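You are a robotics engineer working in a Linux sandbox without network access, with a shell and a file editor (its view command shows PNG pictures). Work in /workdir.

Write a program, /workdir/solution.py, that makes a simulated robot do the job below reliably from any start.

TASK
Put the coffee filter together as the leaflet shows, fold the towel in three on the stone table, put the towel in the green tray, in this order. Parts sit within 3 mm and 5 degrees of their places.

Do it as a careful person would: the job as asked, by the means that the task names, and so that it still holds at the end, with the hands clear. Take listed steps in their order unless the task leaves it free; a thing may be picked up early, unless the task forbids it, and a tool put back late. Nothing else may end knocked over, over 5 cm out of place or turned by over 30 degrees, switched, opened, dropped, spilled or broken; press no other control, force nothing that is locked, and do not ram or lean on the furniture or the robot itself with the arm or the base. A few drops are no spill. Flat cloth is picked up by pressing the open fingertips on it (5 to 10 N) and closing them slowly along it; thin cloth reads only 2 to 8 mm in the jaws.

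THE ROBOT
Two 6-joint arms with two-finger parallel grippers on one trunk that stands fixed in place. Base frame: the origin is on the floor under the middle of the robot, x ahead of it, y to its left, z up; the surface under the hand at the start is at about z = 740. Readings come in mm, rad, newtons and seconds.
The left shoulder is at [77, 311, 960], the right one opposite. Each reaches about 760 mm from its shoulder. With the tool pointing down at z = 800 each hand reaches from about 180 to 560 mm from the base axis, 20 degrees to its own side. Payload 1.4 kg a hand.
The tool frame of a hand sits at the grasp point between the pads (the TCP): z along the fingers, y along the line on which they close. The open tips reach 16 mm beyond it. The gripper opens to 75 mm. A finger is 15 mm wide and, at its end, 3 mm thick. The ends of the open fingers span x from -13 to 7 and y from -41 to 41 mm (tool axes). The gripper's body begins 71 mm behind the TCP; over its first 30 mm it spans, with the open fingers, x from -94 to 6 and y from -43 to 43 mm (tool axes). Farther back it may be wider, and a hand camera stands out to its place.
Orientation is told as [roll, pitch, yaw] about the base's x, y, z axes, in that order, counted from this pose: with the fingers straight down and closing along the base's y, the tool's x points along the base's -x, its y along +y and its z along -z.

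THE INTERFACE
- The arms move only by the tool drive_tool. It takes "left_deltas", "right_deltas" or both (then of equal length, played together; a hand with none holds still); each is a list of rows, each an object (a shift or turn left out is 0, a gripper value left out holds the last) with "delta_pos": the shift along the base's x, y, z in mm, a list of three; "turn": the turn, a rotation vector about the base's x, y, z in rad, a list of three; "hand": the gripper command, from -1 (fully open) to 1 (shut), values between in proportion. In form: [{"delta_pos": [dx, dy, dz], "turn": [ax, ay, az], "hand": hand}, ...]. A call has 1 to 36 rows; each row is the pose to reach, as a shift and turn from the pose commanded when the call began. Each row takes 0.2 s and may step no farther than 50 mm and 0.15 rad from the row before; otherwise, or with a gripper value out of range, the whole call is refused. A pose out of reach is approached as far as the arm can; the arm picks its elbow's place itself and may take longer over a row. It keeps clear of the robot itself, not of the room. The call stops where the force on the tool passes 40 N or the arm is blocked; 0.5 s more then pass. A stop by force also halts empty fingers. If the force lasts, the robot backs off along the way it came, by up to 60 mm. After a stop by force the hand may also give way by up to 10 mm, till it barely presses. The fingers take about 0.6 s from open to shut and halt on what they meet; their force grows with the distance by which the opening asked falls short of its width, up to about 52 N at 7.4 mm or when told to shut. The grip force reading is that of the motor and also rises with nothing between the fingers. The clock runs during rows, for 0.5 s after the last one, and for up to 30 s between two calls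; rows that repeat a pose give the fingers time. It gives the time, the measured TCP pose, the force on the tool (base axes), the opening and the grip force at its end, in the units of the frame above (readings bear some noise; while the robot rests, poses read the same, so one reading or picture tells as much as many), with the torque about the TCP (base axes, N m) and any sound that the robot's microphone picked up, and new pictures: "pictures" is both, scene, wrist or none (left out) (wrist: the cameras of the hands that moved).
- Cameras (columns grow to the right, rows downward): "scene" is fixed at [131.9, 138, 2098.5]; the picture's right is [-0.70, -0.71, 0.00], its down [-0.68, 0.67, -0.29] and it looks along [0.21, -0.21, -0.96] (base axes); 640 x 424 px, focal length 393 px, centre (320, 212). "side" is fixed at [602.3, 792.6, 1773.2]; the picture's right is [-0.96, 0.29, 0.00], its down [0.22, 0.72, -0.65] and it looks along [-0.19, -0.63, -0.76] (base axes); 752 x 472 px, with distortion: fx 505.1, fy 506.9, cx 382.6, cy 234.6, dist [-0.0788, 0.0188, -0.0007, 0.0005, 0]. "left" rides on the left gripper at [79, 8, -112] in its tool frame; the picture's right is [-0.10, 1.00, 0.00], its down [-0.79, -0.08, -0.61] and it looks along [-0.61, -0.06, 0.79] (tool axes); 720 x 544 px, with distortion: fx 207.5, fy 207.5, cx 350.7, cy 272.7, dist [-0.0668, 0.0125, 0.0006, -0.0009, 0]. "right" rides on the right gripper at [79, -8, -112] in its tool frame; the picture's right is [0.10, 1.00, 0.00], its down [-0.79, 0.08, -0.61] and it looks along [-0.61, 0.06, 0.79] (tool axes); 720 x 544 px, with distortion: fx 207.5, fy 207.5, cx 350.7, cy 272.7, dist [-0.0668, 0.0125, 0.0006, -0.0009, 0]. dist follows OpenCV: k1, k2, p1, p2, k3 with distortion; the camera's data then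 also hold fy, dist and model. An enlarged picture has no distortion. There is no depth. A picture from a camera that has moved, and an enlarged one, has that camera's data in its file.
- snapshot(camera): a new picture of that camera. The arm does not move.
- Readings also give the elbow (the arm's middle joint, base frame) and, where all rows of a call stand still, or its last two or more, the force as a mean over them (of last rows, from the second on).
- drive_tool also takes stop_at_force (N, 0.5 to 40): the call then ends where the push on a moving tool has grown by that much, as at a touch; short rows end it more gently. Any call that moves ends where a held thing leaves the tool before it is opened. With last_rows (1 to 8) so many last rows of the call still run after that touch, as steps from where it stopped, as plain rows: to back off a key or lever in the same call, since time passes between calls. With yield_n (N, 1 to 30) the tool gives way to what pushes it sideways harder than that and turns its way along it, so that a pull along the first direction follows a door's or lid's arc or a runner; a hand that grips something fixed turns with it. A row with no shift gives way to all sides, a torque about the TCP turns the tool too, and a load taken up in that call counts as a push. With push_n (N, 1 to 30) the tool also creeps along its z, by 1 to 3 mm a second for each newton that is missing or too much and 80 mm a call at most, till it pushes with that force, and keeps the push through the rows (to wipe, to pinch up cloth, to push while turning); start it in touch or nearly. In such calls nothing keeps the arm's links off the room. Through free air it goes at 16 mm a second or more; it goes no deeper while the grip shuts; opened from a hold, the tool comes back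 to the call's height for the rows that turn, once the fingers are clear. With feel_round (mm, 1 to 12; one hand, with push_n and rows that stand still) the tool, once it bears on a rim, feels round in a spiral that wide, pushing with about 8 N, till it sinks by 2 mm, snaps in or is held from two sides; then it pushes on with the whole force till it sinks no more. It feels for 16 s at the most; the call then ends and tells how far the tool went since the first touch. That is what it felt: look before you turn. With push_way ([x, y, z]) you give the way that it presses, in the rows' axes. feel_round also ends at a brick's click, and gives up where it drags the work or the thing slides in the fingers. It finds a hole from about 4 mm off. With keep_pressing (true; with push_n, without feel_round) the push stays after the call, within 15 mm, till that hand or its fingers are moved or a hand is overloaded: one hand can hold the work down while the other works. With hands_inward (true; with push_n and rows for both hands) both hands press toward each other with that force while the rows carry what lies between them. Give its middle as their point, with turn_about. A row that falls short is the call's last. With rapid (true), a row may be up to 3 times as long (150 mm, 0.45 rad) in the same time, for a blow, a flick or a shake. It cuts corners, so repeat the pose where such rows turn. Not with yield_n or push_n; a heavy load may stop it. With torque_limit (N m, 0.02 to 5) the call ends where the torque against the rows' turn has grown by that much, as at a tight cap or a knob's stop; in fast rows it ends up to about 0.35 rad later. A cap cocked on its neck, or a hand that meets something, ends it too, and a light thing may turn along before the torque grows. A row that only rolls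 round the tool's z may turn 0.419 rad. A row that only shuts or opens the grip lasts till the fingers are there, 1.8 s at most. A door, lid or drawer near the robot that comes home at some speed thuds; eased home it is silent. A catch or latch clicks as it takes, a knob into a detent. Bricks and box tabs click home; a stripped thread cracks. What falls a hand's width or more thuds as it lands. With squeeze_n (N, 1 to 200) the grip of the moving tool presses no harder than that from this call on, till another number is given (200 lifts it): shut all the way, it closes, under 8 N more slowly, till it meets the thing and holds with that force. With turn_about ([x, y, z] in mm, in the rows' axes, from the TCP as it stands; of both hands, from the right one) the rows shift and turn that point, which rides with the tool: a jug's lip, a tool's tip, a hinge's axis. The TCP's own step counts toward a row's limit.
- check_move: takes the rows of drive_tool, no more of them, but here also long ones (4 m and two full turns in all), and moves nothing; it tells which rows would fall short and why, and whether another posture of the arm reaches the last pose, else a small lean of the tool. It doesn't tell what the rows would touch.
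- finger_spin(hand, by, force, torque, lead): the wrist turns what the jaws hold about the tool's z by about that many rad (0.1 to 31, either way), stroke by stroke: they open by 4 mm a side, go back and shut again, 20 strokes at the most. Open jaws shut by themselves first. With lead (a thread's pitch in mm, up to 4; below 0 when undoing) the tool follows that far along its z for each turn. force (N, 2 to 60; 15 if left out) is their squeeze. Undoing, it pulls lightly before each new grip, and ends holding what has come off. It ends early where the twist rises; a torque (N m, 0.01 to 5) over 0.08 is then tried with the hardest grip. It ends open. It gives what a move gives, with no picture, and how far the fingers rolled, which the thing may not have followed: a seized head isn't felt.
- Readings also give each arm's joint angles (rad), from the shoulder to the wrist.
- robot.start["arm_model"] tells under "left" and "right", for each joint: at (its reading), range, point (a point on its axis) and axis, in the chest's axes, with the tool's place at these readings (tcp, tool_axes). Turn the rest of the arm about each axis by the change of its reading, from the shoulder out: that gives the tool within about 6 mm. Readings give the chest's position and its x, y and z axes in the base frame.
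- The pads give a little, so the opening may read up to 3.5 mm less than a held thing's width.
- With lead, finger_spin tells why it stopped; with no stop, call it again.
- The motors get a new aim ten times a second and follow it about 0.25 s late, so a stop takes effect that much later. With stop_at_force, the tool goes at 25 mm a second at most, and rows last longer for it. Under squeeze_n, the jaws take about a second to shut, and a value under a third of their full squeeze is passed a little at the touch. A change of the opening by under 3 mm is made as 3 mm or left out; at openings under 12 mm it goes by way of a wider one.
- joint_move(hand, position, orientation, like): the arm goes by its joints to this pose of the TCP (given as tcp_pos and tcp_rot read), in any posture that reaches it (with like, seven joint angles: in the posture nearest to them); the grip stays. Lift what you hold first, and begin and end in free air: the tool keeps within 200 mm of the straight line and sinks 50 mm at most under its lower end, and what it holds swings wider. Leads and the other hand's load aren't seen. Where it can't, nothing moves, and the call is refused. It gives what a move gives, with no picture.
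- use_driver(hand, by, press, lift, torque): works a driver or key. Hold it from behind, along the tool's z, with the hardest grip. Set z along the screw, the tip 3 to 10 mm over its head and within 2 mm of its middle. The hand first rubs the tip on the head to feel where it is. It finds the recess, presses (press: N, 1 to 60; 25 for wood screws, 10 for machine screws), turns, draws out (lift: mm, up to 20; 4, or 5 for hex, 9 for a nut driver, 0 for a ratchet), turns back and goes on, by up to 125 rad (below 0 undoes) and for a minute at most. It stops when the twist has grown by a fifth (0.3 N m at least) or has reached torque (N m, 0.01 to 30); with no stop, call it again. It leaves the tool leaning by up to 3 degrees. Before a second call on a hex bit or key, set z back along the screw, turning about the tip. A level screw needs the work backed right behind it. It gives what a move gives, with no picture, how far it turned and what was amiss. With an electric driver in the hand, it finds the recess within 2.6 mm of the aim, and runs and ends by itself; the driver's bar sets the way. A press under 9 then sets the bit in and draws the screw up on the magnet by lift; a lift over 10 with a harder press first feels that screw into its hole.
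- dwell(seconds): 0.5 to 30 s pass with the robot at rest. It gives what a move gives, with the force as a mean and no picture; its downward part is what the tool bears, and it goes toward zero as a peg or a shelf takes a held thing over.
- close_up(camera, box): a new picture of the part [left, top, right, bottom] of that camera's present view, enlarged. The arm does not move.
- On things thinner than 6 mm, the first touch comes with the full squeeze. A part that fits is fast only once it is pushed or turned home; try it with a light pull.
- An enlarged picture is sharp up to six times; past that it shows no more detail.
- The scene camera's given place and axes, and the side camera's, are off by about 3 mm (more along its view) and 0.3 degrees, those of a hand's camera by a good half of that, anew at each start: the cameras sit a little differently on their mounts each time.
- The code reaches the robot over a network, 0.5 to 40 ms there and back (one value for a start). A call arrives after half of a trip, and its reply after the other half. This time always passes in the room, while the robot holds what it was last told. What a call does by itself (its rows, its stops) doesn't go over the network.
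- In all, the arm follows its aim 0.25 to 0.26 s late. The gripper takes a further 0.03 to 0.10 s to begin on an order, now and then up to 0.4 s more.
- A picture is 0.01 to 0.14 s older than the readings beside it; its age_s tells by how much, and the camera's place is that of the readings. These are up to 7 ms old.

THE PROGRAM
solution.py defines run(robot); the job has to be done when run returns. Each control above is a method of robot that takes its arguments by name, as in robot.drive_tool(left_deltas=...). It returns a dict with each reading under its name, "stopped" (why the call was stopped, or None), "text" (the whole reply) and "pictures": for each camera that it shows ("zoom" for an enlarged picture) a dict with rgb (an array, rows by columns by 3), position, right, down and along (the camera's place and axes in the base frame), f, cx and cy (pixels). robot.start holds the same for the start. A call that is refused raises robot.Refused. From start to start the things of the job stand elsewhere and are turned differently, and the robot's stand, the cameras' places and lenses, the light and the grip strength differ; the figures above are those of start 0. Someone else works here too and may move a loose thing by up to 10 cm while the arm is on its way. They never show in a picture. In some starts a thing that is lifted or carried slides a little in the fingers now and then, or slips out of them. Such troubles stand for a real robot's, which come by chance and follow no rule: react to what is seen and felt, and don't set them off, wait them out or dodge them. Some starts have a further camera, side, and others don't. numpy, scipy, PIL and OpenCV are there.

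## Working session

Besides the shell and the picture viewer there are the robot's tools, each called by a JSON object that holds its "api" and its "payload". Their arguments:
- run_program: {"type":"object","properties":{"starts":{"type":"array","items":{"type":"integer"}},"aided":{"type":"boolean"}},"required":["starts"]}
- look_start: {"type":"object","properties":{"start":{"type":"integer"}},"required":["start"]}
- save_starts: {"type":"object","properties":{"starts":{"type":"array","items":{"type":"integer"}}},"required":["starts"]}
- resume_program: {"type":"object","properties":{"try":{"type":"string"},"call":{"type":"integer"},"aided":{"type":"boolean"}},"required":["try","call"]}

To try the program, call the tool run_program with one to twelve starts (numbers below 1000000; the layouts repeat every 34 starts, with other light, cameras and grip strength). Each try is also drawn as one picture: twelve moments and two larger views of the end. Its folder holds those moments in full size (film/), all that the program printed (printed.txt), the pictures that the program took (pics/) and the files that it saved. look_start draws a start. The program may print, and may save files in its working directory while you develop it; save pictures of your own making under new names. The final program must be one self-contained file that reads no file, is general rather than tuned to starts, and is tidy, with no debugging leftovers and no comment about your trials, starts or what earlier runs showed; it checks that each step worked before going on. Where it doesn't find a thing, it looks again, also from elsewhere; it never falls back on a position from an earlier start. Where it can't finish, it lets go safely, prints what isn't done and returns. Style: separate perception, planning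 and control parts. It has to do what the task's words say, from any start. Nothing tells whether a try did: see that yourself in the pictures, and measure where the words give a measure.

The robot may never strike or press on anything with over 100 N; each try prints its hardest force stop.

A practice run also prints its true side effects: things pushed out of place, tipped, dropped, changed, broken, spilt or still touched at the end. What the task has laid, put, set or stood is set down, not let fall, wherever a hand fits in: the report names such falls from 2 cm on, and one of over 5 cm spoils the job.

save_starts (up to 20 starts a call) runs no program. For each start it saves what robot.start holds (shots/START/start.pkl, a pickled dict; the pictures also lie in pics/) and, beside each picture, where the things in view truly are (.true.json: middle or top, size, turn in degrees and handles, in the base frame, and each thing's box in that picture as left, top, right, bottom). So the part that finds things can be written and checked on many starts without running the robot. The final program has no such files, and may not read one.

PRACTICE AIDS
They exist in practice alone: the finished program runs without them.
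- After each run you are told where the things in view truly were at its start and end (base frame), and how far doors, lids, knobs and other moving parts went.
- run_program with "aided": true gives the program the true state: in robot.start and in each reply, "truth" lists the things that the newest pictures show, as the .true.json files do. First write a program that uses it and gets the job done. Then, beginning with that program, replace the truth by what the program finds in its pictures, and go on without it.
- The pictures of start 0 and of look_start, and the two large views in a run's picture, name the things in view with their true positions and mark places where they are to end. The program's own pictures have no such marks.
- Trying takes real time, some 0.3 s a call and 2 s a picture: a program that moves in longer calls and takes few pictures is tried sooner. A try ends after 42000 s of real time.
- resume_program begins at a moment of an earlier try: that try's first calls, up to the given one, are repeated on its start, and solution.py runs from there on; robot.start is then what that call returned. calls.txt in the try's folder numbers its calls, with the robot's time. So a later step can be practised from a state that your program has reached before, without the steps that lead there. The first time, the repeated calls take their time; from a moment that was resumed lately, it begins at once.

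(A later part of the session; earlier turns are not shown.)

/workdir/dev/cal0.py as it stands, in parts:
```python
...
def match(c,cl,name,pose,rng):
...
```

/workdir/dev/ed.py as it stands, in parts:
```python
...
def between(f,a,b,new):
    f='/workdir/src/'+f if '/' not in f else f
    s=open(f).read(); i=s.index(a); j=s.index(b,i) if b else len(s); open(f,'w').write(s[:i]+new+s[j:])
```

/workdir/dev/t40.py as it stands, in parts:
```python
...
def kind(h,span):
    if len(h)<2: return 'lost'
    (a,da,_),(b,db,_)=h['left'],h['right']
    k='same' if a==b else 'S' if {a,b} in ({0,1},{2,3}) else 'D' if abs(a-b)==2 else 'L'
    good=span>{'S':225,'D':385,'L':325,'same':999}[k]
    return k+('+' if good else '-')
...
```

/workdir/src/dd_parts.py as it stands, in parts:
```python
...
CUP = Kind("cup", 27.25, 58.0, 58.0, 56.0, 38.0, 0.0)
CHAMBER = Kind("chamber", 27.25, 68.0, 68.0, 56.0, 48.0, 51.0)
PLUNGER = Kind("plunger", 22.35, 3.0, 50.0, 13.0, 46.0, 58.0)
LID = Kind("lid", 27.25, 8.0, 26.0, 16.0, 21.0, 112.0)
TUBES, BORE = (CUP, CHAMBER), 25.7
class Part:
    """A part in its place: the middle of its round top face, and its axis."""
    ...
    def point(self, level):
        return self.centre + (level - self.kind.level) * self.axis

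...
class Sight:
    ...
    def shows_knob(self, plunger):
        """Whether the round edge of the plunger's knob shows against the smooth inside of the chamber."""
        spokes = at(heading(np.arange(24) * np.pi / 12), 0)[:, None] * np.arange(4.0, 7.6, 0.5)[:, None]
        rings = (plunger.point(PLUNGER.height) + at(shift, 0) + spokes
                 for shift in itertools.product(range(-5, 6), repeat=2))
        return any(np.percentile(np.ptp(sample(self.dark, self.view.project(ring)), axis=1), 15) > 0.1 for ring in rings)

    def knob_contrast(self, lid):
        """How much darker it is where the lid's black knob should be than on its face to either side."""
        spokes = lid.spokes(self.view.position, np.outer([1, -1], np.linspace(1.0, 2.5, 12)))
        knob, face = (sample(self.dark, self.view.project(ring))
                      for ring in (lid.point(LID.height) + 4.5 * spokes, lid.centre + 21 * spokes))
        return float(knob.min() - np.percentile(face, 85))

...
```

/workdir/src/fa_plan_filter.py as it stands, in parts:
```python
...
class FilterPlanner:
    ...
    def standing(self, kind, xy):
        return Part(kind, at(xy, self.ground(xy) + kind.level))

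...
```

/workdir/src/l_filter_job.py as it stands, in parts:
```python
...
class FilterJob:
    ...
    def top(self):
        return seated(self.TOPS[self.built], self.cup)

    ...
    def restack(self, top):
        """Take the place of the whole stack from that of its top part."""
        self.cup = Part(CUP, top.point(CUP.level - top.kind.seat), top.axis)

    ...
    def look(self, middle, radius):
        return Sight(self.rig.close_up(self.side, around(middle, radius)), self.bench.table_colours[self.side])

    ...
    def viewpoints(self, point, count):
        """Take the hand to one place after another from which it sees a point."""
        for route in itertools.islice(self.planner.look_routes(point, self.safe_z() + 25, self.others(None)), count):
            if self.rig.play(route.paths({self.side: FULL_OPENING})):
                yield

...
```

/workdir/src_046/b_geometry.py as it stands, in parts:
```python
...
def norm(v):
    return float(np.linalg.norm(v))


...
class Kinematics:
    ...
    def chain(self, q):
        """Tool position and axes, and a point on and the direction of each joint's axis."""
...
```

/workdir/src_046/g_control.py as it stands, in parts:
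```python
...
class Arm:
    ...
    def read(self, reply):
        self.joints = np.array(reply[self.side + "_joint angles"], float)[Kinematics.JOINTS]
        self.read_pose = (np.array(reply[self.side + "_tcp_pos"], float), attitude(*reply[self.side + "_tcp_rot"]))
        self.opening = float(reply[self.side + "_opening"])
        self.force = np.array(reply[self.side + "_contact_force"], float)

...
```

```bash
cd /workdir; python3 - <<'EOF'
import glob,re
n=0;rows=[]
for d in sorted(glob.glob('runs/0[2-4]*_start*')):
    try: L=open(d+'/log.txt').read().split('\n')
    except: continue
    if not any('TRACK' in l for l in L): continue
    n+=1; last=None
    for i,l in enumerate(L):
        if 'CHECKPOINT filter' in l: break
        m=re.match(r'TRACK #\d+ (\w+) ',l)
        if m: last=m.group(1)
        m=re.match(r'FIRM (\w+) ',l)
        if m: last=m.group(1)
        if 'left the tool' in l:
            after=[re.search(r'/(\d+) err',x).group(1) for x in L[i:i+200] if x.startswith('TRACK') and ' %s '%last in x and re.search(r'/(\d+) err',x)][:2]
            print(d[5:],last,l[:60],after)
print(n)
EOF
cat src/dd_parts.py
```

```text
021_start11 plunger #274 t=230/368 l[12] [249.2, 253.5, 832.0] F[0.0, 0.2, -2.4] ['0', '0']
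021_start4 chamber #107 t=118/162 l[11] [334.4, 247.5, 906.8] F[1.2, 0.1, 0.2]  ['0', '0']
023_start29 cup #83 t=92/112 l[10] [311.5, 154.5, 895.1] F[1.7, -1.5, -0.3]  ['11', '11']
029_start11 chamber #107 t=115/171 l[7] [403.5, 244.1, 906.8] F[-0.4, 0.8, 0.0]  ['0', '0']
029_start12 plunger #161 t=163/251 l[13] [435.2, 306.3, 955.7] F[0.2, 0.8, 0.6]  ['0', '0']
029_start15 plunger #178 t=180/293 l[13] [444.9, 313.5, 946.7] F[0.2, -0.4, 0.5] ['0', '0']
029_start2 plunger #189 t=202/319 l[3] [266.3, 287.1, 825.0] F[0.1, -0.1, -1.4] ['0', '0']
031_start10 cup #130 t=136/245 l[12] [280.6, 219.0, 831.5] F[-3.9, 3.9, 20.0 ['0', '0']
031_start17 cup #84 t=91/109 l[9] [464.6, 206.8, 897.1] F[2.2, -0.4, 0.7] op ['0', '0']
031_start23 lid #328 t=304/592 l[1] [440.5, 270.4, 785.2] F[-0.9, 0.6, 4.9]  ['0', '0']
031_start27 chamber #113 t=131/202 l[8] [378.3, 323.5, 906.6] F[0.0, 0.9, 0.1] o ['90']
032_start28 chamber #105 t=115/186 l[6] [436.3, 354.6, 907.2] F[-0.9, 0.0, -0.3] ['0', '0']
038_start61 cup #80 t=90/138 l[17] [542.7, 301.5, 896.8] F[0.3, -0.2, 0.2] o ['0', '0']
038_start73 lid #249 t=247/314 l[9] [520.8, 135.3, 931.4] F[0.3, -0.7, 0.2]  ['0', '0']
039_start37 chamber #113 t=118/168 l[12] [288.7, 195.0, 909.5] F[-2.5, 0.1, -0.7 ['90', '90']
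039_start37 lid #761 t=1039/1941 r[16] [559.4, -176.7, 758.1] F[-6.2, -1.8,  []
039_start37 lid #1154 t=1626/3715 l[1] [472.3, 96.9, 1150.2] F[0.4, -0.6, 1. []
039_start39 plunger #172 t=164/194 l[9] [394.3, 190.4, 950.2] F[-3.5, 0.7, -1.6] ['0', '0']
039_start39 lid #306 t=309/426 l[21] [356.1, 101.1, 983.8] F[-0.6, 0.5, 0.1] []
039_start39 lid #320 t=336/528 l[16] [330.6, -149.1, 766.0] F[-0.8, 2.9, 3.6 []
039_start39 lid #593 t=858/2125 r[16] [401.7, -119.6, 760.1] F[-0.4, 0.2, 5. []
039_start41 lid #602 t=784/1812 r[16] [369.7, -5.4, 757.4] F[1.8, -0.3, 3.7] []
039_start41 lid #939 t=1357/3482 r[16] [348.3, 10.1, 757.9] F[-0.2, 0.0, 2.6 []
039_start43 lid #278 t=276/350 l[16] [434.2, -82.3, 761.5] F[-1.4, 0.1, 2.1] []
039_start43 lid #314 t=342/574 r[16] [397.8, -81.4, 762.0] F[-0.3, 0.0, 4.8] []
039_start43 lid #371 t=431/836 l[21] [303.4, 136.5, 866.4] F[0.5, -0.1, -0.6 []
039_start44 chamber #102 t=110/146 l[12] [303.3, 218.2, 911.8] F[1.2, -0.5, 0.3] ['0', '0']
039_start44 lid #802 t=1165/2813 l[16] [367.2, 13.1, 758.9] F[-0.3, 0.4, 1.5 []
039_start44 lid #852 t=1263/3123 r[16] [420.0, -138.0, 757.3] F[-0.7, 1.0, 4 []
039_start50 lid #424 t=541/1141 l[16] [370.3, -85.9, 761.3] F[3.2, -4.0, 4.8 []
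039_start50 lid #873 t=1275/3412 r[16] [455.0, 5.4, 761.9] F[-0.9, -1.4, 3.9 []
039_start53 lid #613 t=879/2190 l[16] [488.0, 20.8, 761.2] F[-3.6, 2.8, 2.1] []
039_start55 lid #544 t=779/2083 r[16] [459.2, 127.6, 765.7] F[-0.3, -0.2, 3. []
039_start72 plunger #152 t=155/216 l[12] [350.7, 305.3, 944.9] F[-2.1, -0.6, -0. ['0', '0']
039_start74 chamber #106 t=115/150 l[6] [445.6, 307.5, 911.6] F[-3.3, 0.6, -0.2] ['0', '0']
039_start74 lid #276 t=272/391 l[16] [308.5, -35.1, 761.5] F[0.4, -0.5, 2.4] []
039_start74 lid #758 t=1121/2585 r[16] [545.4, -255.5, 763.0] F[0.4, 0.5, 4. []
039_start74 lid #837 t=1277/3057 r[16] [470.4, -132.5, 757.8] F[-0.7, -0.7,  []
041_start78 chamber #111 t=118/115 l[12] [341.7, 222.6, 911.9] F[-3.0, 0.5, 0.2] ['0', '0']
041_start93 chamber #106 t=115/105 l[11] [472.2, 274.8, 907.4] F[-2.1, 0.3, 0.6] ['0', '0']
041_start93 lid #228 t=223/219 l[8] [438.1, 231.4, 927.1] F[-0.9, -0.1, -0.4 ['142', '142']
042_start101 chamber #407 t=400/497 l[9] [358.5, 408.8, 909.0] F[-0.3, -0.6, 0.6] ['0', '0']
042_start104 chamber #169 t=178/192 l[7] [397.9, 259.2, 907.3] F[-0.9, -0.1, -0.8 ['0', '0']
042_start105 cup #180 t=190/223 l[10] [275.5, 240.4, 880.3] F[-1.8, 0.3, -0.3 ['0', '0']
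042_start105 cup #277 t=284/339 l[7] [326.6, 239.1, 840.7] F[0.5, 0.2, 0.0] o ['0', '0']
042_start105 cup #324 t=330/392 l[8] [301.6, 249.2, 836.9] F[-1.5, 0.8, 0.8]  ['0', '0']
042_start105 chamber #360 t=366/429 l[11] [303.5, 257.8, 909.9] F[-1.6, 0.5, -1.7 ['0', '0']
042_start107 chamber #313 t=313/274 l[8] [428.6, 156.3, 911.5] F[-2.7, 0.6, -0.7] ['0', '0']
044_start104 chamber #109 t=120/142 l[7] [417.8, 265.1, 906.7] F[-2.4, 0.6, -0.6] ['0', '0']
044_start97 lid #230 t=225/242 l[11] [399.3, 223.5, 920.9] F[1.0, 0.3, -0.3] ['0', '0']
044_start98 chamber #118 t=129/154 l[10] [382.9, 328.2, 908.9] F[1.7, -0.3, -0.8 ['0', '0']
045_start109 chamber #137 t=161/161 l[8] [394.0, 325.8, 911.2] F[0.2, 0.3, 0.2] o ['90', '90']
045_start111 chamber #108 t=112/116 l[7] [470.1, 272.3, 897.5] F[-0.4, 0.1, 1.1]  ['90', '90']
045_start114 plunger #136 t=141/195 l[20] [350.0, 335.1, 950.3] F[-3.2, 0.1, -1.5 ['0', '0']
045_start115 plunger #191 t=196/210 l[11] [401.6, 389.3, 944.3] F[-2.1, -0.9, 0.2 ['0', '0']
045_start119 cup #83 t=92/90 l[8] [472.8, 195.3, 899.6] F[-0.1, 0.0, -0.3] op ['0', '0']
045_start121 chamber #159 t=165/235 l[10] [237.8, 147.7, 909.3] F[-0.5, 2.0, -1.1 ['90', '90']
046_start122 lid #99 t=121/161 l[20] [446.5, 311.5, 841.9] F[-1.6, -0.4, 1.7] []
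046_start128 cup #78 t=90/111 l[19] [469.4, 191.2, 913.8] F[-0.3, 0.4, -0.8]  []
046_start131 cup #86 t=99/94 l[17] [316.6, 141.2, 913.5] F[2.1, -0.1, -0.8] o []
046_start133 chamber #84 t=100/125 l[18] [378.7, 255.4, 909.0] F[-0.9, -0.1, 0.2] []
047_start122 chamber #151 t=187/205 l[18] [367.4, 146.7, 850.2] F[1.2, 0.7, -0.9] ['17', '17']
047_start124 chamber #206 t=234/266 l[6] [437.6, 265.3, 909.1] F[-1.0, -0.8, 0.1] ['0', '0']
047_start124 lid #345 t=365/438 l[16] [294.9, 180.0, 921.9] F[-1.7, 2.1, -0.8 ['142', '142']
167


# ======================================================================== perception: the filter's parts

class Kind:
    """A part's measures, from its foot: its round top face, its grip and its seat above the cup's foot."""

    def __init__(self, name, radius, level, height, grip_width, grip_level, seat):
        self.name, self.radius, self.level, self.height = name, radius, level, height
        self.grip_width, self.grip_level, self.seat = grip_width, grip_level, seat


CUP = Kind("cup", 27.25, 58.0, 58.0, 56.0, 38.0, 0.0)
CHAMBER = Kind("chamber", 27.25, 68.0, 68.0, 56.0, 48.0, 51.0)
PLUNGER = Kind("plunger", 22.35, 3.0, 50.0, 13.0, 46.0, 58.0)
LID = Kind("lid", 27.25, 8.0, 26.0, 16.0, 21.0, 112.0)
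TUBES, BORE = (CUP, CHAMBER), 25.7


class Part:
    """A part in its place: the middle of its round top face, and its axis."""

    def __init__(self, kind, centre, axis=UP, seen=0.0):
        self.kind, self.centre, self.axis, self.seen = kind, np.array(centre, float), unit(axis), seen

    @property
    def tilt(self):
        return float(np.arccos(np.clip(self.axis[2], -1, 1)))

    @property
    def lies(self):
        return self.tilt > 1.0

    @property
    def lowest(self):
        return self.point(0)[2] - 24 * np.sin(self.tilt)

    def point(self, level):
        return self.centre + (level - self.kind.level) * self.axis

    def spokes(self, eye, angles):
        """Directions square to the axis, at these angles from the one that faces an eye."""
        aside = unit(np.cross(self.axis, eye - self.centre))
        return np.multiply.outer(np.cos(angles), np.cross(aside, self.axis)) + np.multiply.outer(np.sin(angles), aside)

    def moved(self, turn, shift):
        return Part(self.kind, turn @ self.centre + shift, turn @ self.axis, self.seen)

    def post(self):
        """An upright cylinder round the part: x, y, radius and top."""
        kind, slant = self.kind, np.sin(self.tilt)
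        radius = np.hypot(kind.radius, kind.height / 2) if self.lies else kind.radius + slant * kind.height / 2
        return *self.point(kind.height / 2)[:2], radius, self.point(kind.height)[2] + slant * kind.radius

    def shines_on(self, eye, ray):
        """Whether its round top face, or its flank if it lies, is what shows on a ray."""
        middle = self.point(self.kind.height / 2) if self.lies else self.centre
        return norm(np.cross(middle - eye, ray)) < (32 if self.lies else 22)


def mean_under(image, mask):
    """For each pixel, the mean of an image under a mask centred on it."""
    return cv2.filter2D(image, -1, (mask / mask.sum()).astype(np.float32))


class Sight:
    """A picture of steel parts. Their tops mirror the bluish ceiling, and the tubes are dark inside."""

    def __init__(self, view, table):
        colours = Colours(view, table, 1.0)
        self.view = view
        self.shine = np.clip((colours.blue - colours.red) / 0.15, -0.3, 1.5) * (1 - colours.tray)
        self.dark = -np.log(colours.relative.mean(axis=-1) + 0.03) / 2

    def shine_map(self, grid, z):
        return np.clip(1.5 * sample(self.shine, grid.pixels(self.view, z)), 0, 1)

    def discs(self, middle, half, table):
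        """The rays from the camera to the round steel faces on the table round a place, the clearest first."""
        grid = Grid(middle, half, 2.0)
        shine, radii = self.shine_map(grid, BOARD_Z + 35), np.hypot(*np.mgrid[-19:20, -19:20]) * grid.step
        score = mean_under(shine, radii < 23) - 1.2 * mean_under(shine, (radii > 31) & (radii < 38))
        score, rays = cv2.GaussianBlur(score, (0, 0), 2) * (table.distance(grid.points() + 40 * table.along) < 0), []
        while score.max() > 0.2 and len(rays) < 7:
            cell = cv2.minMaxLoc(score)[3]
            rays.append(unit(at(grid.world(cell), BOARD_Z + 35) - self.view.position))
            cv2.circle(score, cell, 19, 0, -1)
        return rays

    def end_shine(self, tube):
        """How much the end of a tube shines, or None if it is turned away."""
        if tube.axis @ unit(self.view.position - tube.centre) < 0.2:
            return None
        spokes = tube.spokes(self.view.position, np.arange(18) * np.pi / 9)[:, None] * np.arange(2, 17, 3)[:, None]
        return float(np.percentile(sample(self.shine, self.view.project(tube.centre + spokes)), 70))

    def shows_knob(self, plunger):
        """Whether the round edge of the plunger's knob shows against the smooth inside of the chamber."""
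        spokes = at(heading(np.arange(24) * np.pi / 12), 0)[:, None] * np.arange(4.0, 7.6, 0.5)[:, None]
        rings = (plunger.point(PLUNGER.height) + at(shift, 0) + spokes
                 for shift in itertools.product(range(-5, 6), repeat=2))
        return any(np.percentile(np.ptp(sample(self.dark, self.view.project(ring)), axis=1), 15) > 0.1 for ring in rings)

    def knob_contrast(self, lid):
        """How much darker it is where the lid's black knob should be than on its face to either side."""
        spokes = lid.spokes(self.view.position, np.outer([1, -1], np.linspace(1.0, 2.5, 12)))
        knob, face = (sample(self.dark, self.view.project(ring))
                      for ring in (lid.point(LID.height) + 4.5 * spokes, lid.centre + 21 * spokes))
        return float(knob.min() - np.percentile(face, 85))

    def track(self, guess, reach, depth, slant, arc=np.pi, bore=False):
        """A part fitted to the edge of its top face, or of its bore, on the arc that faces the camera.

        The guess may be off by reach sideways, depth along its axis and slant in tilt.
        """
        view, cue, radius = (self.view, self.dark, BORE) if bore else (self.view, self.shine, guess.kind.radius)
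        x = first = np.r_[guess.centre, guess.axis[:2] / guess.axis[2]]
        angles = np.linspace(-arc, arc, 90, endpoint=False)

        def misfit(x):
            axis = unit([x[3], x[4], 1])
            hits = view.position + rays * ((x[:3] - view.position) @ axis / (rays @ axis))[:, None]
            return np.linalg.norm(hits - x[:3], axis=1) - radius

        for search in np.geomspace(reach, 1.2, 4):
            spokes = Part(guess.kind, x[:3], [x[3], x[4], 1]).spokes(view.position, angles)
            radii = radius + np.arange(-search - 1, search + 1, 0.1)
            pixels = view.project(x[:3] + spokes[:, None] * radii[:, None])
            sums = np.cumsum(sample(cue, pixels), axis=1) / 10
            inner, outer = sums[:, 10:-10] - sums[:, :-20], sums[:, 20:] - sums[:, 10:-10]
            drop = (inner - outer) * soft((inner - 0.25) / 0.3)
            good = (drop.max(axis=1) > 0.22) & view.sees(x[:3] + radius * spokes, 8)
            if good.sum() < 12:
                return Part(guess.kind, guess.centre, guess.axis)
            rays = view.rays(pixels[good, drop.argmax(axis=1)[good] + 10])
            x = fit(misfit, x, first, [reach, reach, depth, slant, slant], search / 5, 4)
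        return Part(guess.kind, x[:3], [x[3], x[4], 1], float(np.sum(abs(misfit(x)) < 0.35)) / len(angles))


def lying_tube(kind, sights, middle, ground):
    """The tube on its side that best fits the shine of its flank in several pictures of a place.

    Of its ends, the mouth shines too, while the foot mirrors the warm ground.
    """
    grid, offsets, fits = Grid(middle, 90, 2.0), Grid((0, 0), 56, 2.0).points(), []
    shine = np.mean([sight.shine_map(grid, ground + 1.5 * kind.radius) for sight in sights], axis=0)
    near = np.linalg.norm(grid.points() - middle[:2], axis=-1) < 35
    for angle in np.arange(0, np.pi, 0.04):
        gaps = Rect((0, 0), angle, kind.height, 38).distance(offsets)
        _, score, _, cell = cv2.minMaxLoc((mean_under(shine, gaps < 0) - mean_under(shine, abs(gaps - 7.5) < 3.5)) * near)
        fits.append((score, at(grid.world(cell), ground + kind.grip_width / 2), at(heading(angle), 0)))
    score, middle, axis = max(fits, key=by_worth)
    tubes = [Part(kind, middle + sense * kind.height / 2 * axis, sense * axis, score) for sense in (1, -1)]
    shines = [[sight.end_shine(tube) for sight in sights] for tube in tubes]
    return tubes[np.argmax([max((value for value in values if value is not None), default=-0.1) for values in shines])]
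```

```bash
cd /workdir/dev; cat > /tmp/p.py <<'EOF'
from ed import *
between('l_filter_job.py','''        cocked = built and parts[-1].kind is CHAMBER''','''    # ---- handling''','''        cocked = built and parts[-1].kind is CHAMBER and parts[-1].tilt > self.COCKED
        if built > self.built and not cocked and not self.shows(self.ORDER[built - 1], parts[-1]):
            return False
        if cocked or built > self.built and not self.sits_right(parts[-1]):
            self.built = 1 if cocked else min(self.built, 1 if parts[-1].kind is CHAMBER else 3)
            self.loose, self.cup = {part.kind: part for part in parts}, self.planner.standing(CUP, parts[-1].point(0))
            return True
        self.loose, self.built = {part.kind: part for part in parts[:4 - built]}, built
        if built:
            self.restack(parts[-1])
        return True

    def sits_right(self, top):
        """Whether the top of the stack is level and at its height."""
        ground = max(self.planner.ground(top.centre), self.cup.point(0)[2])
        slant = min(top.tilt, max(norm(top.axis - self.cup.axis), top.tilt - 0.05))
        return top.seen >= 0.5 and slant <= 0.06 and top.point(-top.kind.seat)[2] <= ground + 5

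    def shows(self, kind, top):
        """Whether the knob of the lid or the plunger, if that was added last, is seen at the top of the stack."""
        if kind is LID:
            places = itertools.chain([None], self.viewpoints(top.centre, 2))
            return any(self.look(top.centre, 45).knob_contrast(top) > 0.15 for _ in places)
        plunger = Part(PLUNGER, top.point(PLUNGER.seat + PLUNGER.level - CHAMBER.seat), top.axis)
        return kind in TUBES or any(self.look(top.centre, 45).shows_knob(plunger) for _ in self.viewpoints(top.centre, 2))

    def in_place(self, kind, top):
        return self.sits_right(top) and self.shows(kind, top)

''')
EOF
cat ed.py; sed -n '/def adopt/,/# ---- handling/p' ../src/l_filter_job.py | head -5
```

```text
def sub(f,a,b):
    f='/workdir/src/'+f if '/' not in f else f
    s=open(f).read(); assert s.count(a)>=1,(f,a); open(f,'w').write(s.replace(a,b))
def between(f,a,b,new):
    f='/workdir/src/'+f if '/' not in f else f
    s=open(f).read(); i=s.index(a); j=s.index(b,i) if b else len(s); open(f,'w').write(s[:i]+new+s[j:])
    def adopt(self, built, rows):
        """Take it that so many parts are in place, if the faces found bear that out."""
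        roles = self.roles(built)
        choices = [[row[role] for row, role in zip(order, roles)] for order in itertools.permutations(rows, len(roles))]
        best = max(choices, key=lambda choice: sum(map(by_worth, choice)), default=None)
```

```bash
cd /workdir/dev; sed -i "s/self.built = 1 if cocked else min(self.built, 1 if parts\[-1\].kind is CHAMBER else 3)/self.built = self.ORDER.index(parts[-1].kind)/" /tmp/p.py; PYTHONPATH=.:$PYTHONPATH python3 /tmp/p.py; ./mk.sh harness.py cl0.py cl1.py fl.py tw.py e20.py; python3 undefined.py; cat ../src/m_towel_job.py ../src/n_run.py
```

```text
name draw_cloth 2952
attrs {'co_name': 3039, 'ModuleType': 2821, 'f_code': 3039, 'mid': 2856, 'snapshot': 2897, 'dwell': 1674, 'drive_tool': 1730, 'format_exc': 3065, 'check_move': 1800, 'extract_tb': 2998}


# ======================================================================== the job: the towel

class TowelJob:
    """Open the towel, fold it in three and lay it in the tray.

    The towel is opened by going from hold to hold. Hung from one hand, its lowest point is a corner;
    laid from two corners, it shows the others; laid from the corners of a short edge, it lies flat.
    """

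    PATIENCE = 4500.0

    def __init__(self, bench):
        self.bench, self.rig = bench, bench.rig
        self.hands = ClothHands(bench)
        self.planner = TowelPlanner(bench.room, self.rig)
        self.span, self.ages = NARROW, dict.fromkeys(SIDES, 0)
        self.by_hem, self.folded, self.refusals = False, False, 0
        self.errand, self.tray_steps, self.deeper = None, 0, 0.0

    def run(self):
        troubles = 0
        while self.rig.time < self.PATIENCE:
            self.hands.open_empty()
            held = self.hands.holding()
            try:
                if (self.from_table, self.from_one_hand, self.from_both_hands)[len(held)]():
                    return
            except Failure:
                self.put_down()
                troubles += 1
                if troubles > 12:
                    raise
        self.put_down()
        raise Failure("the towel does not come to lie right")

    # ---- looking

    def off_limits(self, xy):
        room = self.bench.room
        return (room.table.distance(xy) > 40) | (room.board.distance(xy) < 4)

    def look(self, camera, middle, half):
        """The cloth round a place, in an enlarged picture."""
        view = self.rig.close_up(camera, at(middle + half * heading(np.arange(16) * np.pi / 8), TABLE_Z))
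        arms = [arm for side, arm in self.rig.arms.items() if side != camera]
        return Cloth(view, middle, half, self.bench.table_colours[camera], self.off_limits,
                     lambda xy: behind_arms(arms, view.position, xy))

    def overviews(self):
        """Pictures of the table: from the scene camera with the hands parked, then from each hand."""
        self.bench.park()
        view = self.rig.picture("scene")
        if self.bench.find_again(view) and not self.errand:
            self.planner = TowelPlanner(self.bench.room, self.rig)
        self.planner.room = self.bench.room
        yield "scene", view
        for side in SIDES:
            self.go(self.planner.lookouts(side, self.planner.lane.point(-THIRD, 0)), 45.0, best_tilt=0.35)
            yield side, self.rig.picture(side)
            self.bench.park([side])

    def survey(self):
        """The whole towel, wherever it lies."""
        for camera, view in self.overviews():
            place = find_towel(view, self.bench.table.middle, self.bench.table_colours[camera], self.off_limits)
            cloth = place and self.look(camera, place[0], max(place[1], 110) + 65)
            if cloth and cloth.tips:
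                if camera == "scene" and not cloth.is_whole():
                    side = min(SIDES, key=lambda side: norm(self.hands.tip(side)[:2] - cloth.middle))
                    self.go(self.planner.asides(side), best_tilt=0.35)
                    cloth = self.look(camera, cloth.middle, 260.0)
                    self.bench.park()
                return cloth
        raise Failure("the towel is not to be seen")

    def accepts(self, flaw):
        """Whether a flaw of so many mm will do. Each refusal makes the next verdict a little milder."""
        good = flaw < 14 + 6 * self.refusals
        self.refusals += not good
        return good

    def is_neat(self, cloth):
        """Whether the folded towel will do. A fresh fold must leave a margin for its way into the tray."""
        flaw = cloth.fold_flaw()
        return flaw < 32 and (self.tray_steps > 0 or self.accepts(flaw - 6))

    # ---- handling

    def go(self, choices, step=40.0, **options):
        """Follow the first of these ways that is clear."""
        self.hands.carry(self.planner.first_fit(choices, step), step, **options)

    def take(self, pinches):
        """Pinch, trying a hand that misses once more; lets go of all if one stays empty."""
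        held = self.hands.pinch(pinches)
        missed = {side: pinch.deeper() for side, pinch in pinches.items() if side not in held}
        if missed:
            self.hands.let_go(missed)
            held += self.hands.pinch(missed)
        for side, pinch in pinches.items():
            self.ages[side] = 0
            if side not in held:
                self.planner.missed.append(pinch.edge.point)
        if len(held) < len(pinches):
            self.hands.let_go(pinches)
        self.span, self.by_hem = NARROW, False
        return len(held) == len(pinches)

    def both_hold(self):
        return len(self.hands.holding()) == 2

    def put_down(self):
        """Lower what the hands still hold to the table and let go."""
        sides = self.hands.holding()
        if sides:
            middle = np.mean([self.hands.tip(side)[:2] for side in sides], axis=0)
            ways = ({side: [self.hands.stance(side) * [1, 1, 0, 1, 1]
                            + stance(share * (self.planner.lane.point(-130, 0) - middle), TABLE_Z + height, 0)]
                     for side in sides} for height in (25, 70, 140) for share in (1.0, 0.6, 0.3, 0.0))
            way = next((way for way in ways if self.planner.fits(way, 40.0)), None)
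            if way:
                self.hands.carry(way)
            self.hands.let_go(sides)

    def lift(self):
        """Lift the towel with both hands till it hangs; tells whether both still hold it."""
        stances = {side: self.hands.stance(side) for side in SIDES}
        self.go(self.planner.gathers(stances, TABLE_Z + hang_depth(self.span) + 25, max(self.span - 20, NARROW)))
        return self.both_hold()

    def stretch(self, step, most):
        """Draw the hanging towel taut; tells whether both hands still hold it."""
        planner, hands = self.planner, self.hands
        along, aside = planner.lane.local(hands.tip("left") / 2 + hands.tip("right") / 2)
        for span in np.arange(self.span, most, step):
            way = planner.abreast([(along, aside, TABLE_Z + hang_depth(self.span) + 25, span)])
            if not self.both_hold() or not planner.fits(way):
                break
            hands.carry(way)
            if hands.tension() > 3.2:
                break
        self.span = max(hands.span() - 5, NARROW)
        return self.both_hold()

    def lay(self):
        spans = np.arange(self.span - 18 * (self.span > SHORT_SPAN), NARROW - 1, -50)[:3]
        self.go(itertools.chain(*map(self.planner.lays, spans)))
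        self.ages = {side: 0 if self.span > TOWEL_LENGTH + 10 else age + 1 for side, age in self.ages.items()}
        return self.both_hold()

    def turn_back(self):
        """Turn the end that hangs from the hands back on to the towel and let go."""
        lane, hands = self.planner.lane, self.hands
        end = -THIRD - Pinch.INSET - 12
        hands.carry({side: [stance(lane.point(along, lane.local(hands.tip(side))[1]), TABLE_Z + height, lane.angle)
                            for along, height in ((end - 65, 85), (end - 35, 42), (end, 12))] for side in SIDES}, 30.0)
        hands.smooth_out()

    def fold(self):
        """Lay the towel away from the robot and, if its near edge lies well, fold it; tells whether it has."""
        planner, hands = self.planner, self.hands
        self.go(planner.forward_lays(self.span), best_tilt=0.5)
        hem = self.both_hold() and planner.hem(self.look("scene", planner.lane.point(-130, 0), 240.0), -1)
        if hem and self.accepts(hem.flaw):
            hands.carry(planner.zigzag(hem, self.span), (40.0, 25.0, 25.0, 25.0, 20.0), best_tilt=0.5)
            self.folded, self.tray_steps, self.deeper = self.both_hold(), 0, 0.0
            hands.smooth_out()
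        return self.folded

    # ---- the next step, by how the towel is held

    def from_table(self):
        """Go on with the towel as it lies; tells whether the job is done."""
        cloth, planner = self.survey(), self.planner
        in_tray = planner.room.tray.distance(cloth.points).max() < 4
        self.folded = self.folded and self.is_neat(cloth) and (in_tray or self.tray_steps < 7)
        if self.folded and not in_tray:
            return self.into_tray(cloth)
        if self.errand and not lies_at(planner.room.tray, self.errand.home, 15):
            if not self.slide_tray(self.errand.home):
                raise Failure("the hand has no room to slide the tray back")
            return False
        if self.folded:
            return True
        if self.errand:
            self.errand, self.planner = None, TowelPlanner(self.bench.room, self.rig)
        hem = planner.hem(cloth, 1)
        pinches = planner.side_pinches(hem.corners, hem.frame.angle) if hem else {}
        if len(pinches) == 2:
            if self.take(pinches):
                self.span, self.by_hem = max(self.hands.span() - 4, NARROW), self.accepts(hem.flaw)
        elif self.take(pinches or dict([planner.first_pinch(cloth)])) and pinches:
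            self.go([planner.hem_pull(*pinches.popitem())], 20.0)
            self.hands.let_go(self.hands.holding())
        return False

    def from_one_hand(self):
        """Let the towel hang, lay its lower end out and take that with the other hand."""
        planner, hands = self.planner, self.hands
        side, = hands.holding()
        other = OTHER[side]
        self.bench.park([other])
        first, last = planner.tail_line(side)
        hands.carry({side: [hands.raised(side, TABLE_Z + 160)] + planner.through(side, [(first, CORNER_HANG_Z)])[side]})
        if not hands.holding([side]):
            return
        self.rig.stand({other: [0.0]})
        view = self.rig.close_up(other, around(hands.tip(side) - [0, 0, 300], 190))
        length = float(np.clip(hang_length(view, hands.tip(side), self.bench.table_colours[other]) - 20, 200, 430))
        keep = length > 340
        hands.carry(planner.through(side, [(first, TABLE_Z + length + 25),
                                           (first + 0.3 * (last - first), TABLE_Z + length - 35),
                                           (last, TABLE_Z + max(length - 235, 30))] + [(last, TABLE_Z + 30)] * (not keep)))
        if not keep:
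            hands.let_go([side])
            self.bench.park([side])
        spot = first + 0.25 * (last - first)
        self.go(planner.lookouts(other, spot), 45.0, openings={other: FULL_OPENING}, best_tilt=0.35)
        cloth = self.look(other, spot, 180.0)
        pinch = cloth.tips and planner.pinch_at(other, cloth.tip(unit(first - last)), hands.stance(side) if keep else None)
        if pinch:
            self.take({other: pinch})
            self.span = length - 60 if keep else NARROW
        elif keep:
            self.bench.park([other])
            hands.carry(planner.through(side, [(last, TABLE_Z + 30)]))
            hands.let_go([side])

    def from_both_hands(self):
        """Fold the towel if it hangs by a whole hem. Otherwise lay it out, for a better hold."""
        by_hem, self.by_hem = self.by_hem, False
        if not self.lift() or not (self.stretch(14.0, TOWEL_WIDTH) if by_hem else self.stretch(24.0, 460.0)):
            return
        if by_hem and (self.fold() or not self.both_hold() or not self.lift()):
            return
        if self.lay():
            cloth = self.look("scene", self.planner.lane.point(-90, 0), 260.0)
            if self.span < SHORT_SPAN and self.planner.hem(cloth, 1):
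                self.turn_back()
            elif self.span < SHORT_SPAN and not by_hem and cloth.breadth_toward(self.planner.lane.along) > 240:
                self.by_hem = True
            else:
                self.change_hold(cloth)

    def change_hold(self, cloth):
        """Let go with one hand and take a corner that lies free with it."""
        planner, hands = self.planner, self.hands
        self.go(planner.leans({side: hands.stance(side) for side in SIDES}))
        side, pinch = (planner.next_pinch(cloth, {side: hands.stance(side) for side in SIDES}, self.ages)
                       or (max(SIDES, key=self.ages.get), None))
        hands.let_go([side])
        corner = pinch and self.look(side, pinch.edge.point, 170.0).corner_near(pinch.edge.point)
        pinch = corner and planner.pinch_at(side, corner, hands.stance(OTHER[side]))
        if pinch:
            self.take({side: pinch})

    def slide_tray(self, goal):
        """Slide the tray to a place; tells whether there is a way to it."""
        way = self.errand.way(self.planner, goal)
        if way:
            self.hands.slide(way)
            self.bench.slabs["tray"] = np.r_[goal.middle, goal.angle]
        return way is not None

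    def into_tray(self, cloth):
        """Bring the tray up behind the folded towel or, once it is there, draw the towel in."""
        planner, hands = self.planner, self.hands
        tray, packet = planner.room.tray, planner.packet(cloth)
        self.errand, self.tray_steps = self.errand or TrayErrand(tray, packet), self.tray_steps + 1
        dock = self.errand.dock(packet, planner.room)
        if not lies_at(tray, dock, 22) and tray.distance(packet.middle) > 0:
            self.folded = planner.room.tray_space(dock.outline()).min() > 0 and self.slide_tray(dock)
            return
        pinches, ways = planner.draw_in(packet, planner.grip_inset(cloth, packet) + self.deeper)
        if len(pinches) < 2:
            self.folded = False
        elif self.take(pinches):
            if hands.hold_layers() or self.deeper > 20:
                hands.carry(ways, 20.0)
            else:
                self.deeper += 12
            hands.smooth_out(TRAY_FLOOR_Z + 2)


# ======================================================================== the whole job

def run(robot):
    bench = Bench(Rig(robot))
    to_do = ["put the coffee filter together", "fold the towel and put it in the tray"]
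    try:
        bench.calibrate()
        coffee_filter = FilterJob(bench)
        coffee_filter.run()
        to_do.pop(0)
        TowelJob(bench).run()
        to_do = ["keep the coffee filter together"]
        coffee_filter.confirm()
        to_do = []
    except Failure as failure:
        print(f"Not done: {'; '.join(to_do)}. Reason: {failure}.")
    try:
        bench.park()
    except Failure as failure:
        print(f"The hands could not be drawn back: {failure}.")
```

{"api": "run_program", "payload": {"starts": [114,119,135,136], "aided": true}}

```text
start 114: the program ran to its end; ended at 1659 s after 1078 calls; force stops 0; side effects: none; picture: runs/048_start114/film.png
truly, at the start (base frame, mm): plain filter cup middle [502.0, 265.0, 777.0], turned 50.0 degrees; pierced filter chamber middle [341.0, 327.0, 782.0], turned 78.0 degrees; filter plunger middle [239.0, 368.0, 773.0], turned 149.0 degrees; filter lid middle [492.0, 373.0, 758.0], turned -17.0 degrees; towel middle [447.0, -10.0, 764.0], its own corners [[492.0, -22.0, 741.0], [464.0, -126.0, 741.0], [477.0, -89.0, 764.0], [478.0, 102.0, 741.0]], 21% lying open; stone table top [545.0, 0.0, 740.0], turned -90.0 degrees; towel tray top [337.0, -246.0, 744.0], turned -89.0 degrees; coffee filter board middle [375.0, 320.0, 744.0], turned -102.0 degrees; green tray middle [337.0, -246.0, 751.0], turned -89.0 degrees
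truly, at the end (base frame, mm): plain filter cup middle [492.0, 292.0, 777.0], turned 29.0 degrees; pierced filter chamber middle [492.0, 292.0, 833.0], turned 69.0 degrees; filter plunger middle [492.0, 292.0, 831.0], turned 56.0 degrees; filter lid middle [493.0, 292.0, 873.0], turned -28.0 degrees; towel middle [406.0, 90.0, 745.0], its own corners [[482.0, -29.0, 745.0], [463.0, 204.0, 768.0], [348.0, 221.0, 741.0], [368.0, -29.0, 741.0]], 36% lying open; stone table top [545.0, 0.0, 740.0], turned -90.0 degrees; towel tray top [334.0, -238.0, 744.0], turned -89.0 degrees; coffee filter board middle [375.0, 320.0, 744.0], turned -102.0 degrees; green tray middle [334.0, -238.0, 751.0], turned -89.0 degrees

start 119: the program ran to its end; ended at 763 s after 560 calls; force stops 0; side effects: none; picture: runs/048_start119/film.png
truly, at the start (base frame, mm): plain filter cup middle [533.0, 164.0, 776.0], turned -52.0 degrees; pierced filter chamber middle [339.0, 163.0, 782.0], turned 92.0 degrees; filter plunger middle [216.0, 98.0, 771.0], turned 155.0 degrees; filter lid middle [409.0, 165.0, 761.0], turned 92.0 degrees; towel middle [385.0, -124.0, 770.0], its own corners [[435.0, -132.0, 741.0], [400.0, -218.0, 741.0], [434.0, -193.0, 776.0], [354.0, -11.0, 741.0]], 16% lying open; stone table top [545.0, -150.0, 740.0], turned -90.0 degrees; towel tray top [376.0, -465.0, 744.0], turned -90.0 degrees; coffee filter board middle [374.0, 164.0, 744.0], turned -88.0 degrees; green tray middle [376.0, -465.0, 751.0], turned -90.0 degrees
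truly, at the end (base frame, mm): plain filter cup middle [483.0, 198.0, 777.0], turned -52.0 degrees; pierced filter chamber middle [483.0, 199.0, 833.0], turned 101.0 degrees; filter plunger middle [482.0, 197.0, 831.0], turned 155.0 degrees; filter lid middle [483.0, 199.0, 873.0], turned 54.0 degrees; towel middle [368.0, -473.0, 747.0], its own corners [[231.0, -408.0, 745.0], [514.0, -419.0, 745.0], [498.0, -544.0, 757.0], [222.0, -523.0, 764.0]], 34% lying open; stone table top [545.0, -150.0, 740.0], turned -90.0 degrees; towel tray top [380.0, -459.0, 744.0], turned -89.0 degrees; green tray middle [380.0, -459.0, 751.0], turned -89.0 degrees; coffee filter board middle [374.0, 164.0, 744.0], turned -88.0 degrees

start 135: the program ran to its end; ended at 497 s after 408 calls; force stops 0; side effects: none; picture: runs/048_start135/film.png
truly, at the start (base frame, mm): plain filter cup middle [516.0, 396.0, 777.0], turned 114.0 degrees; pierced filter chamber middle [322.0, 430.0, 782.0], turned -56.0 degrees; filter plunger middle [269.0, 327.0, 773.0], turned 119.0 degrees; filter lid middle [409.0, 385.0, 761.0], turned 93.0 degrees; towel middle [388.0, 2.0, 759.0], its own corners [[442.0, -5.0, 741.0], [401.0, -84.0, 741.0], [420.0, -82.0, 756.0], [295.0, 35.0, 741.0]], 22% lying open; stone table top [545.0, 50.0, 740.0], turned -90.0 degrees; towel tray top [363.0, -196.0, 744.0], turned -90.0 degrees; coffee filter board middle [375.0, 383.0, 744.0], turned -87.0 degrees; green tray middle [363.0, -196.0, 751.0], turned -90.0 degrees
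truly, at the end (base frame, mm): plain filter cup middle [477.0, 414.0, 777.0], turned 118.0 degrees; pierced filter chamber middle [476.0, 414.0, 833.0], turned -63.0 degrees; filter plunger middle [475.0, 415.0, 831.0], turned 82.0 degrees; filter lid middle [476.0, 414.0, 873.0], turned 83.0 degrees; towel middle [362.0, -204.0, 748.0], its own corners [[504.0, -138.0, 745.0], [228.0, -154.0, 751.0], [212.0, -255.0, 759.0], [483.0, -278.0, 759.0]], 36% lying open; stone table top [545.0, 50.0, 740.0], turned -90.0 degrees; towel tray top [370.0, -195.0, 744.0], turned -88.0 degrees; green tray middle [370.0, -195.0, 751.0], turned -88.0 degrees; coffee filter board middle [375.0, 383.0, 744.0], turned -87.0 degrees

start 136: the program ran to its end; ended at 921 s after 698 calls; force stops 0; side effects: none; picture: runs/048_start136/film.png
truly, at the start (base frame, mm): plain filter cup middle [513.0, 236.0, 777.0], turned -84.0 degrees; pierced filter chamber middle [397.0, 287.0, 779.0], turned 83.0 degrees; filter plunger middle [232.0, 169.0, 773.0], turned 129.0 degrees; filter lid middle [407.0, 206.0, 761.0], turned 90.0 degrees; towel middle [470.0, -71.0, 768.0], its own corners [[510.0, -86.0, 741.0], [473.0, -181.0, 741.0], [502.0, -143.0, 776.0], [420.0, -23.0, 743.0]], 16% lying open; stone table top [545.0, -100.0, 740.0], turned -90.0 degrees; towel tray top [347.0, -455.0, 744.0], turned -83.0 degrees; coffee filter board middle [372.0, 206.0, 744.0], turned -90.0 degrees; green tray middle [347.0, -455.0, 751.0], turned -83.0 degrees
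truly, at the end (base frame, mm): plain filter cup middle [480.0, 237.0, 777.0], turned -84.0 degrees; pierced filter chamber middle [479.0, 237.0, 833.0], turned 71.0 degrees; filter lid middle [478.0, 238.0, 873.0], turned 63.0 degrees; towel middle [353.0, -452.0, 751.0], its own corners [[485.0, -379.0, 745.0], [206.0, -412.0, 746.0], [220.0, -533.0, 759.0], [495.0, -510.0, 745.0]], 36% lying open; stone table top [545.0, -100.0, 740.0], turned -90.0 degrees; towel tray top [350.0, -455.0, 744.0], turned -82.0 degrees; green tray middle [350.0, -455.0, 751.0], turned -82.0 degrees; coffee filter board middle [372.0, 206.0, 744.0], turned -90.0 degrees
```

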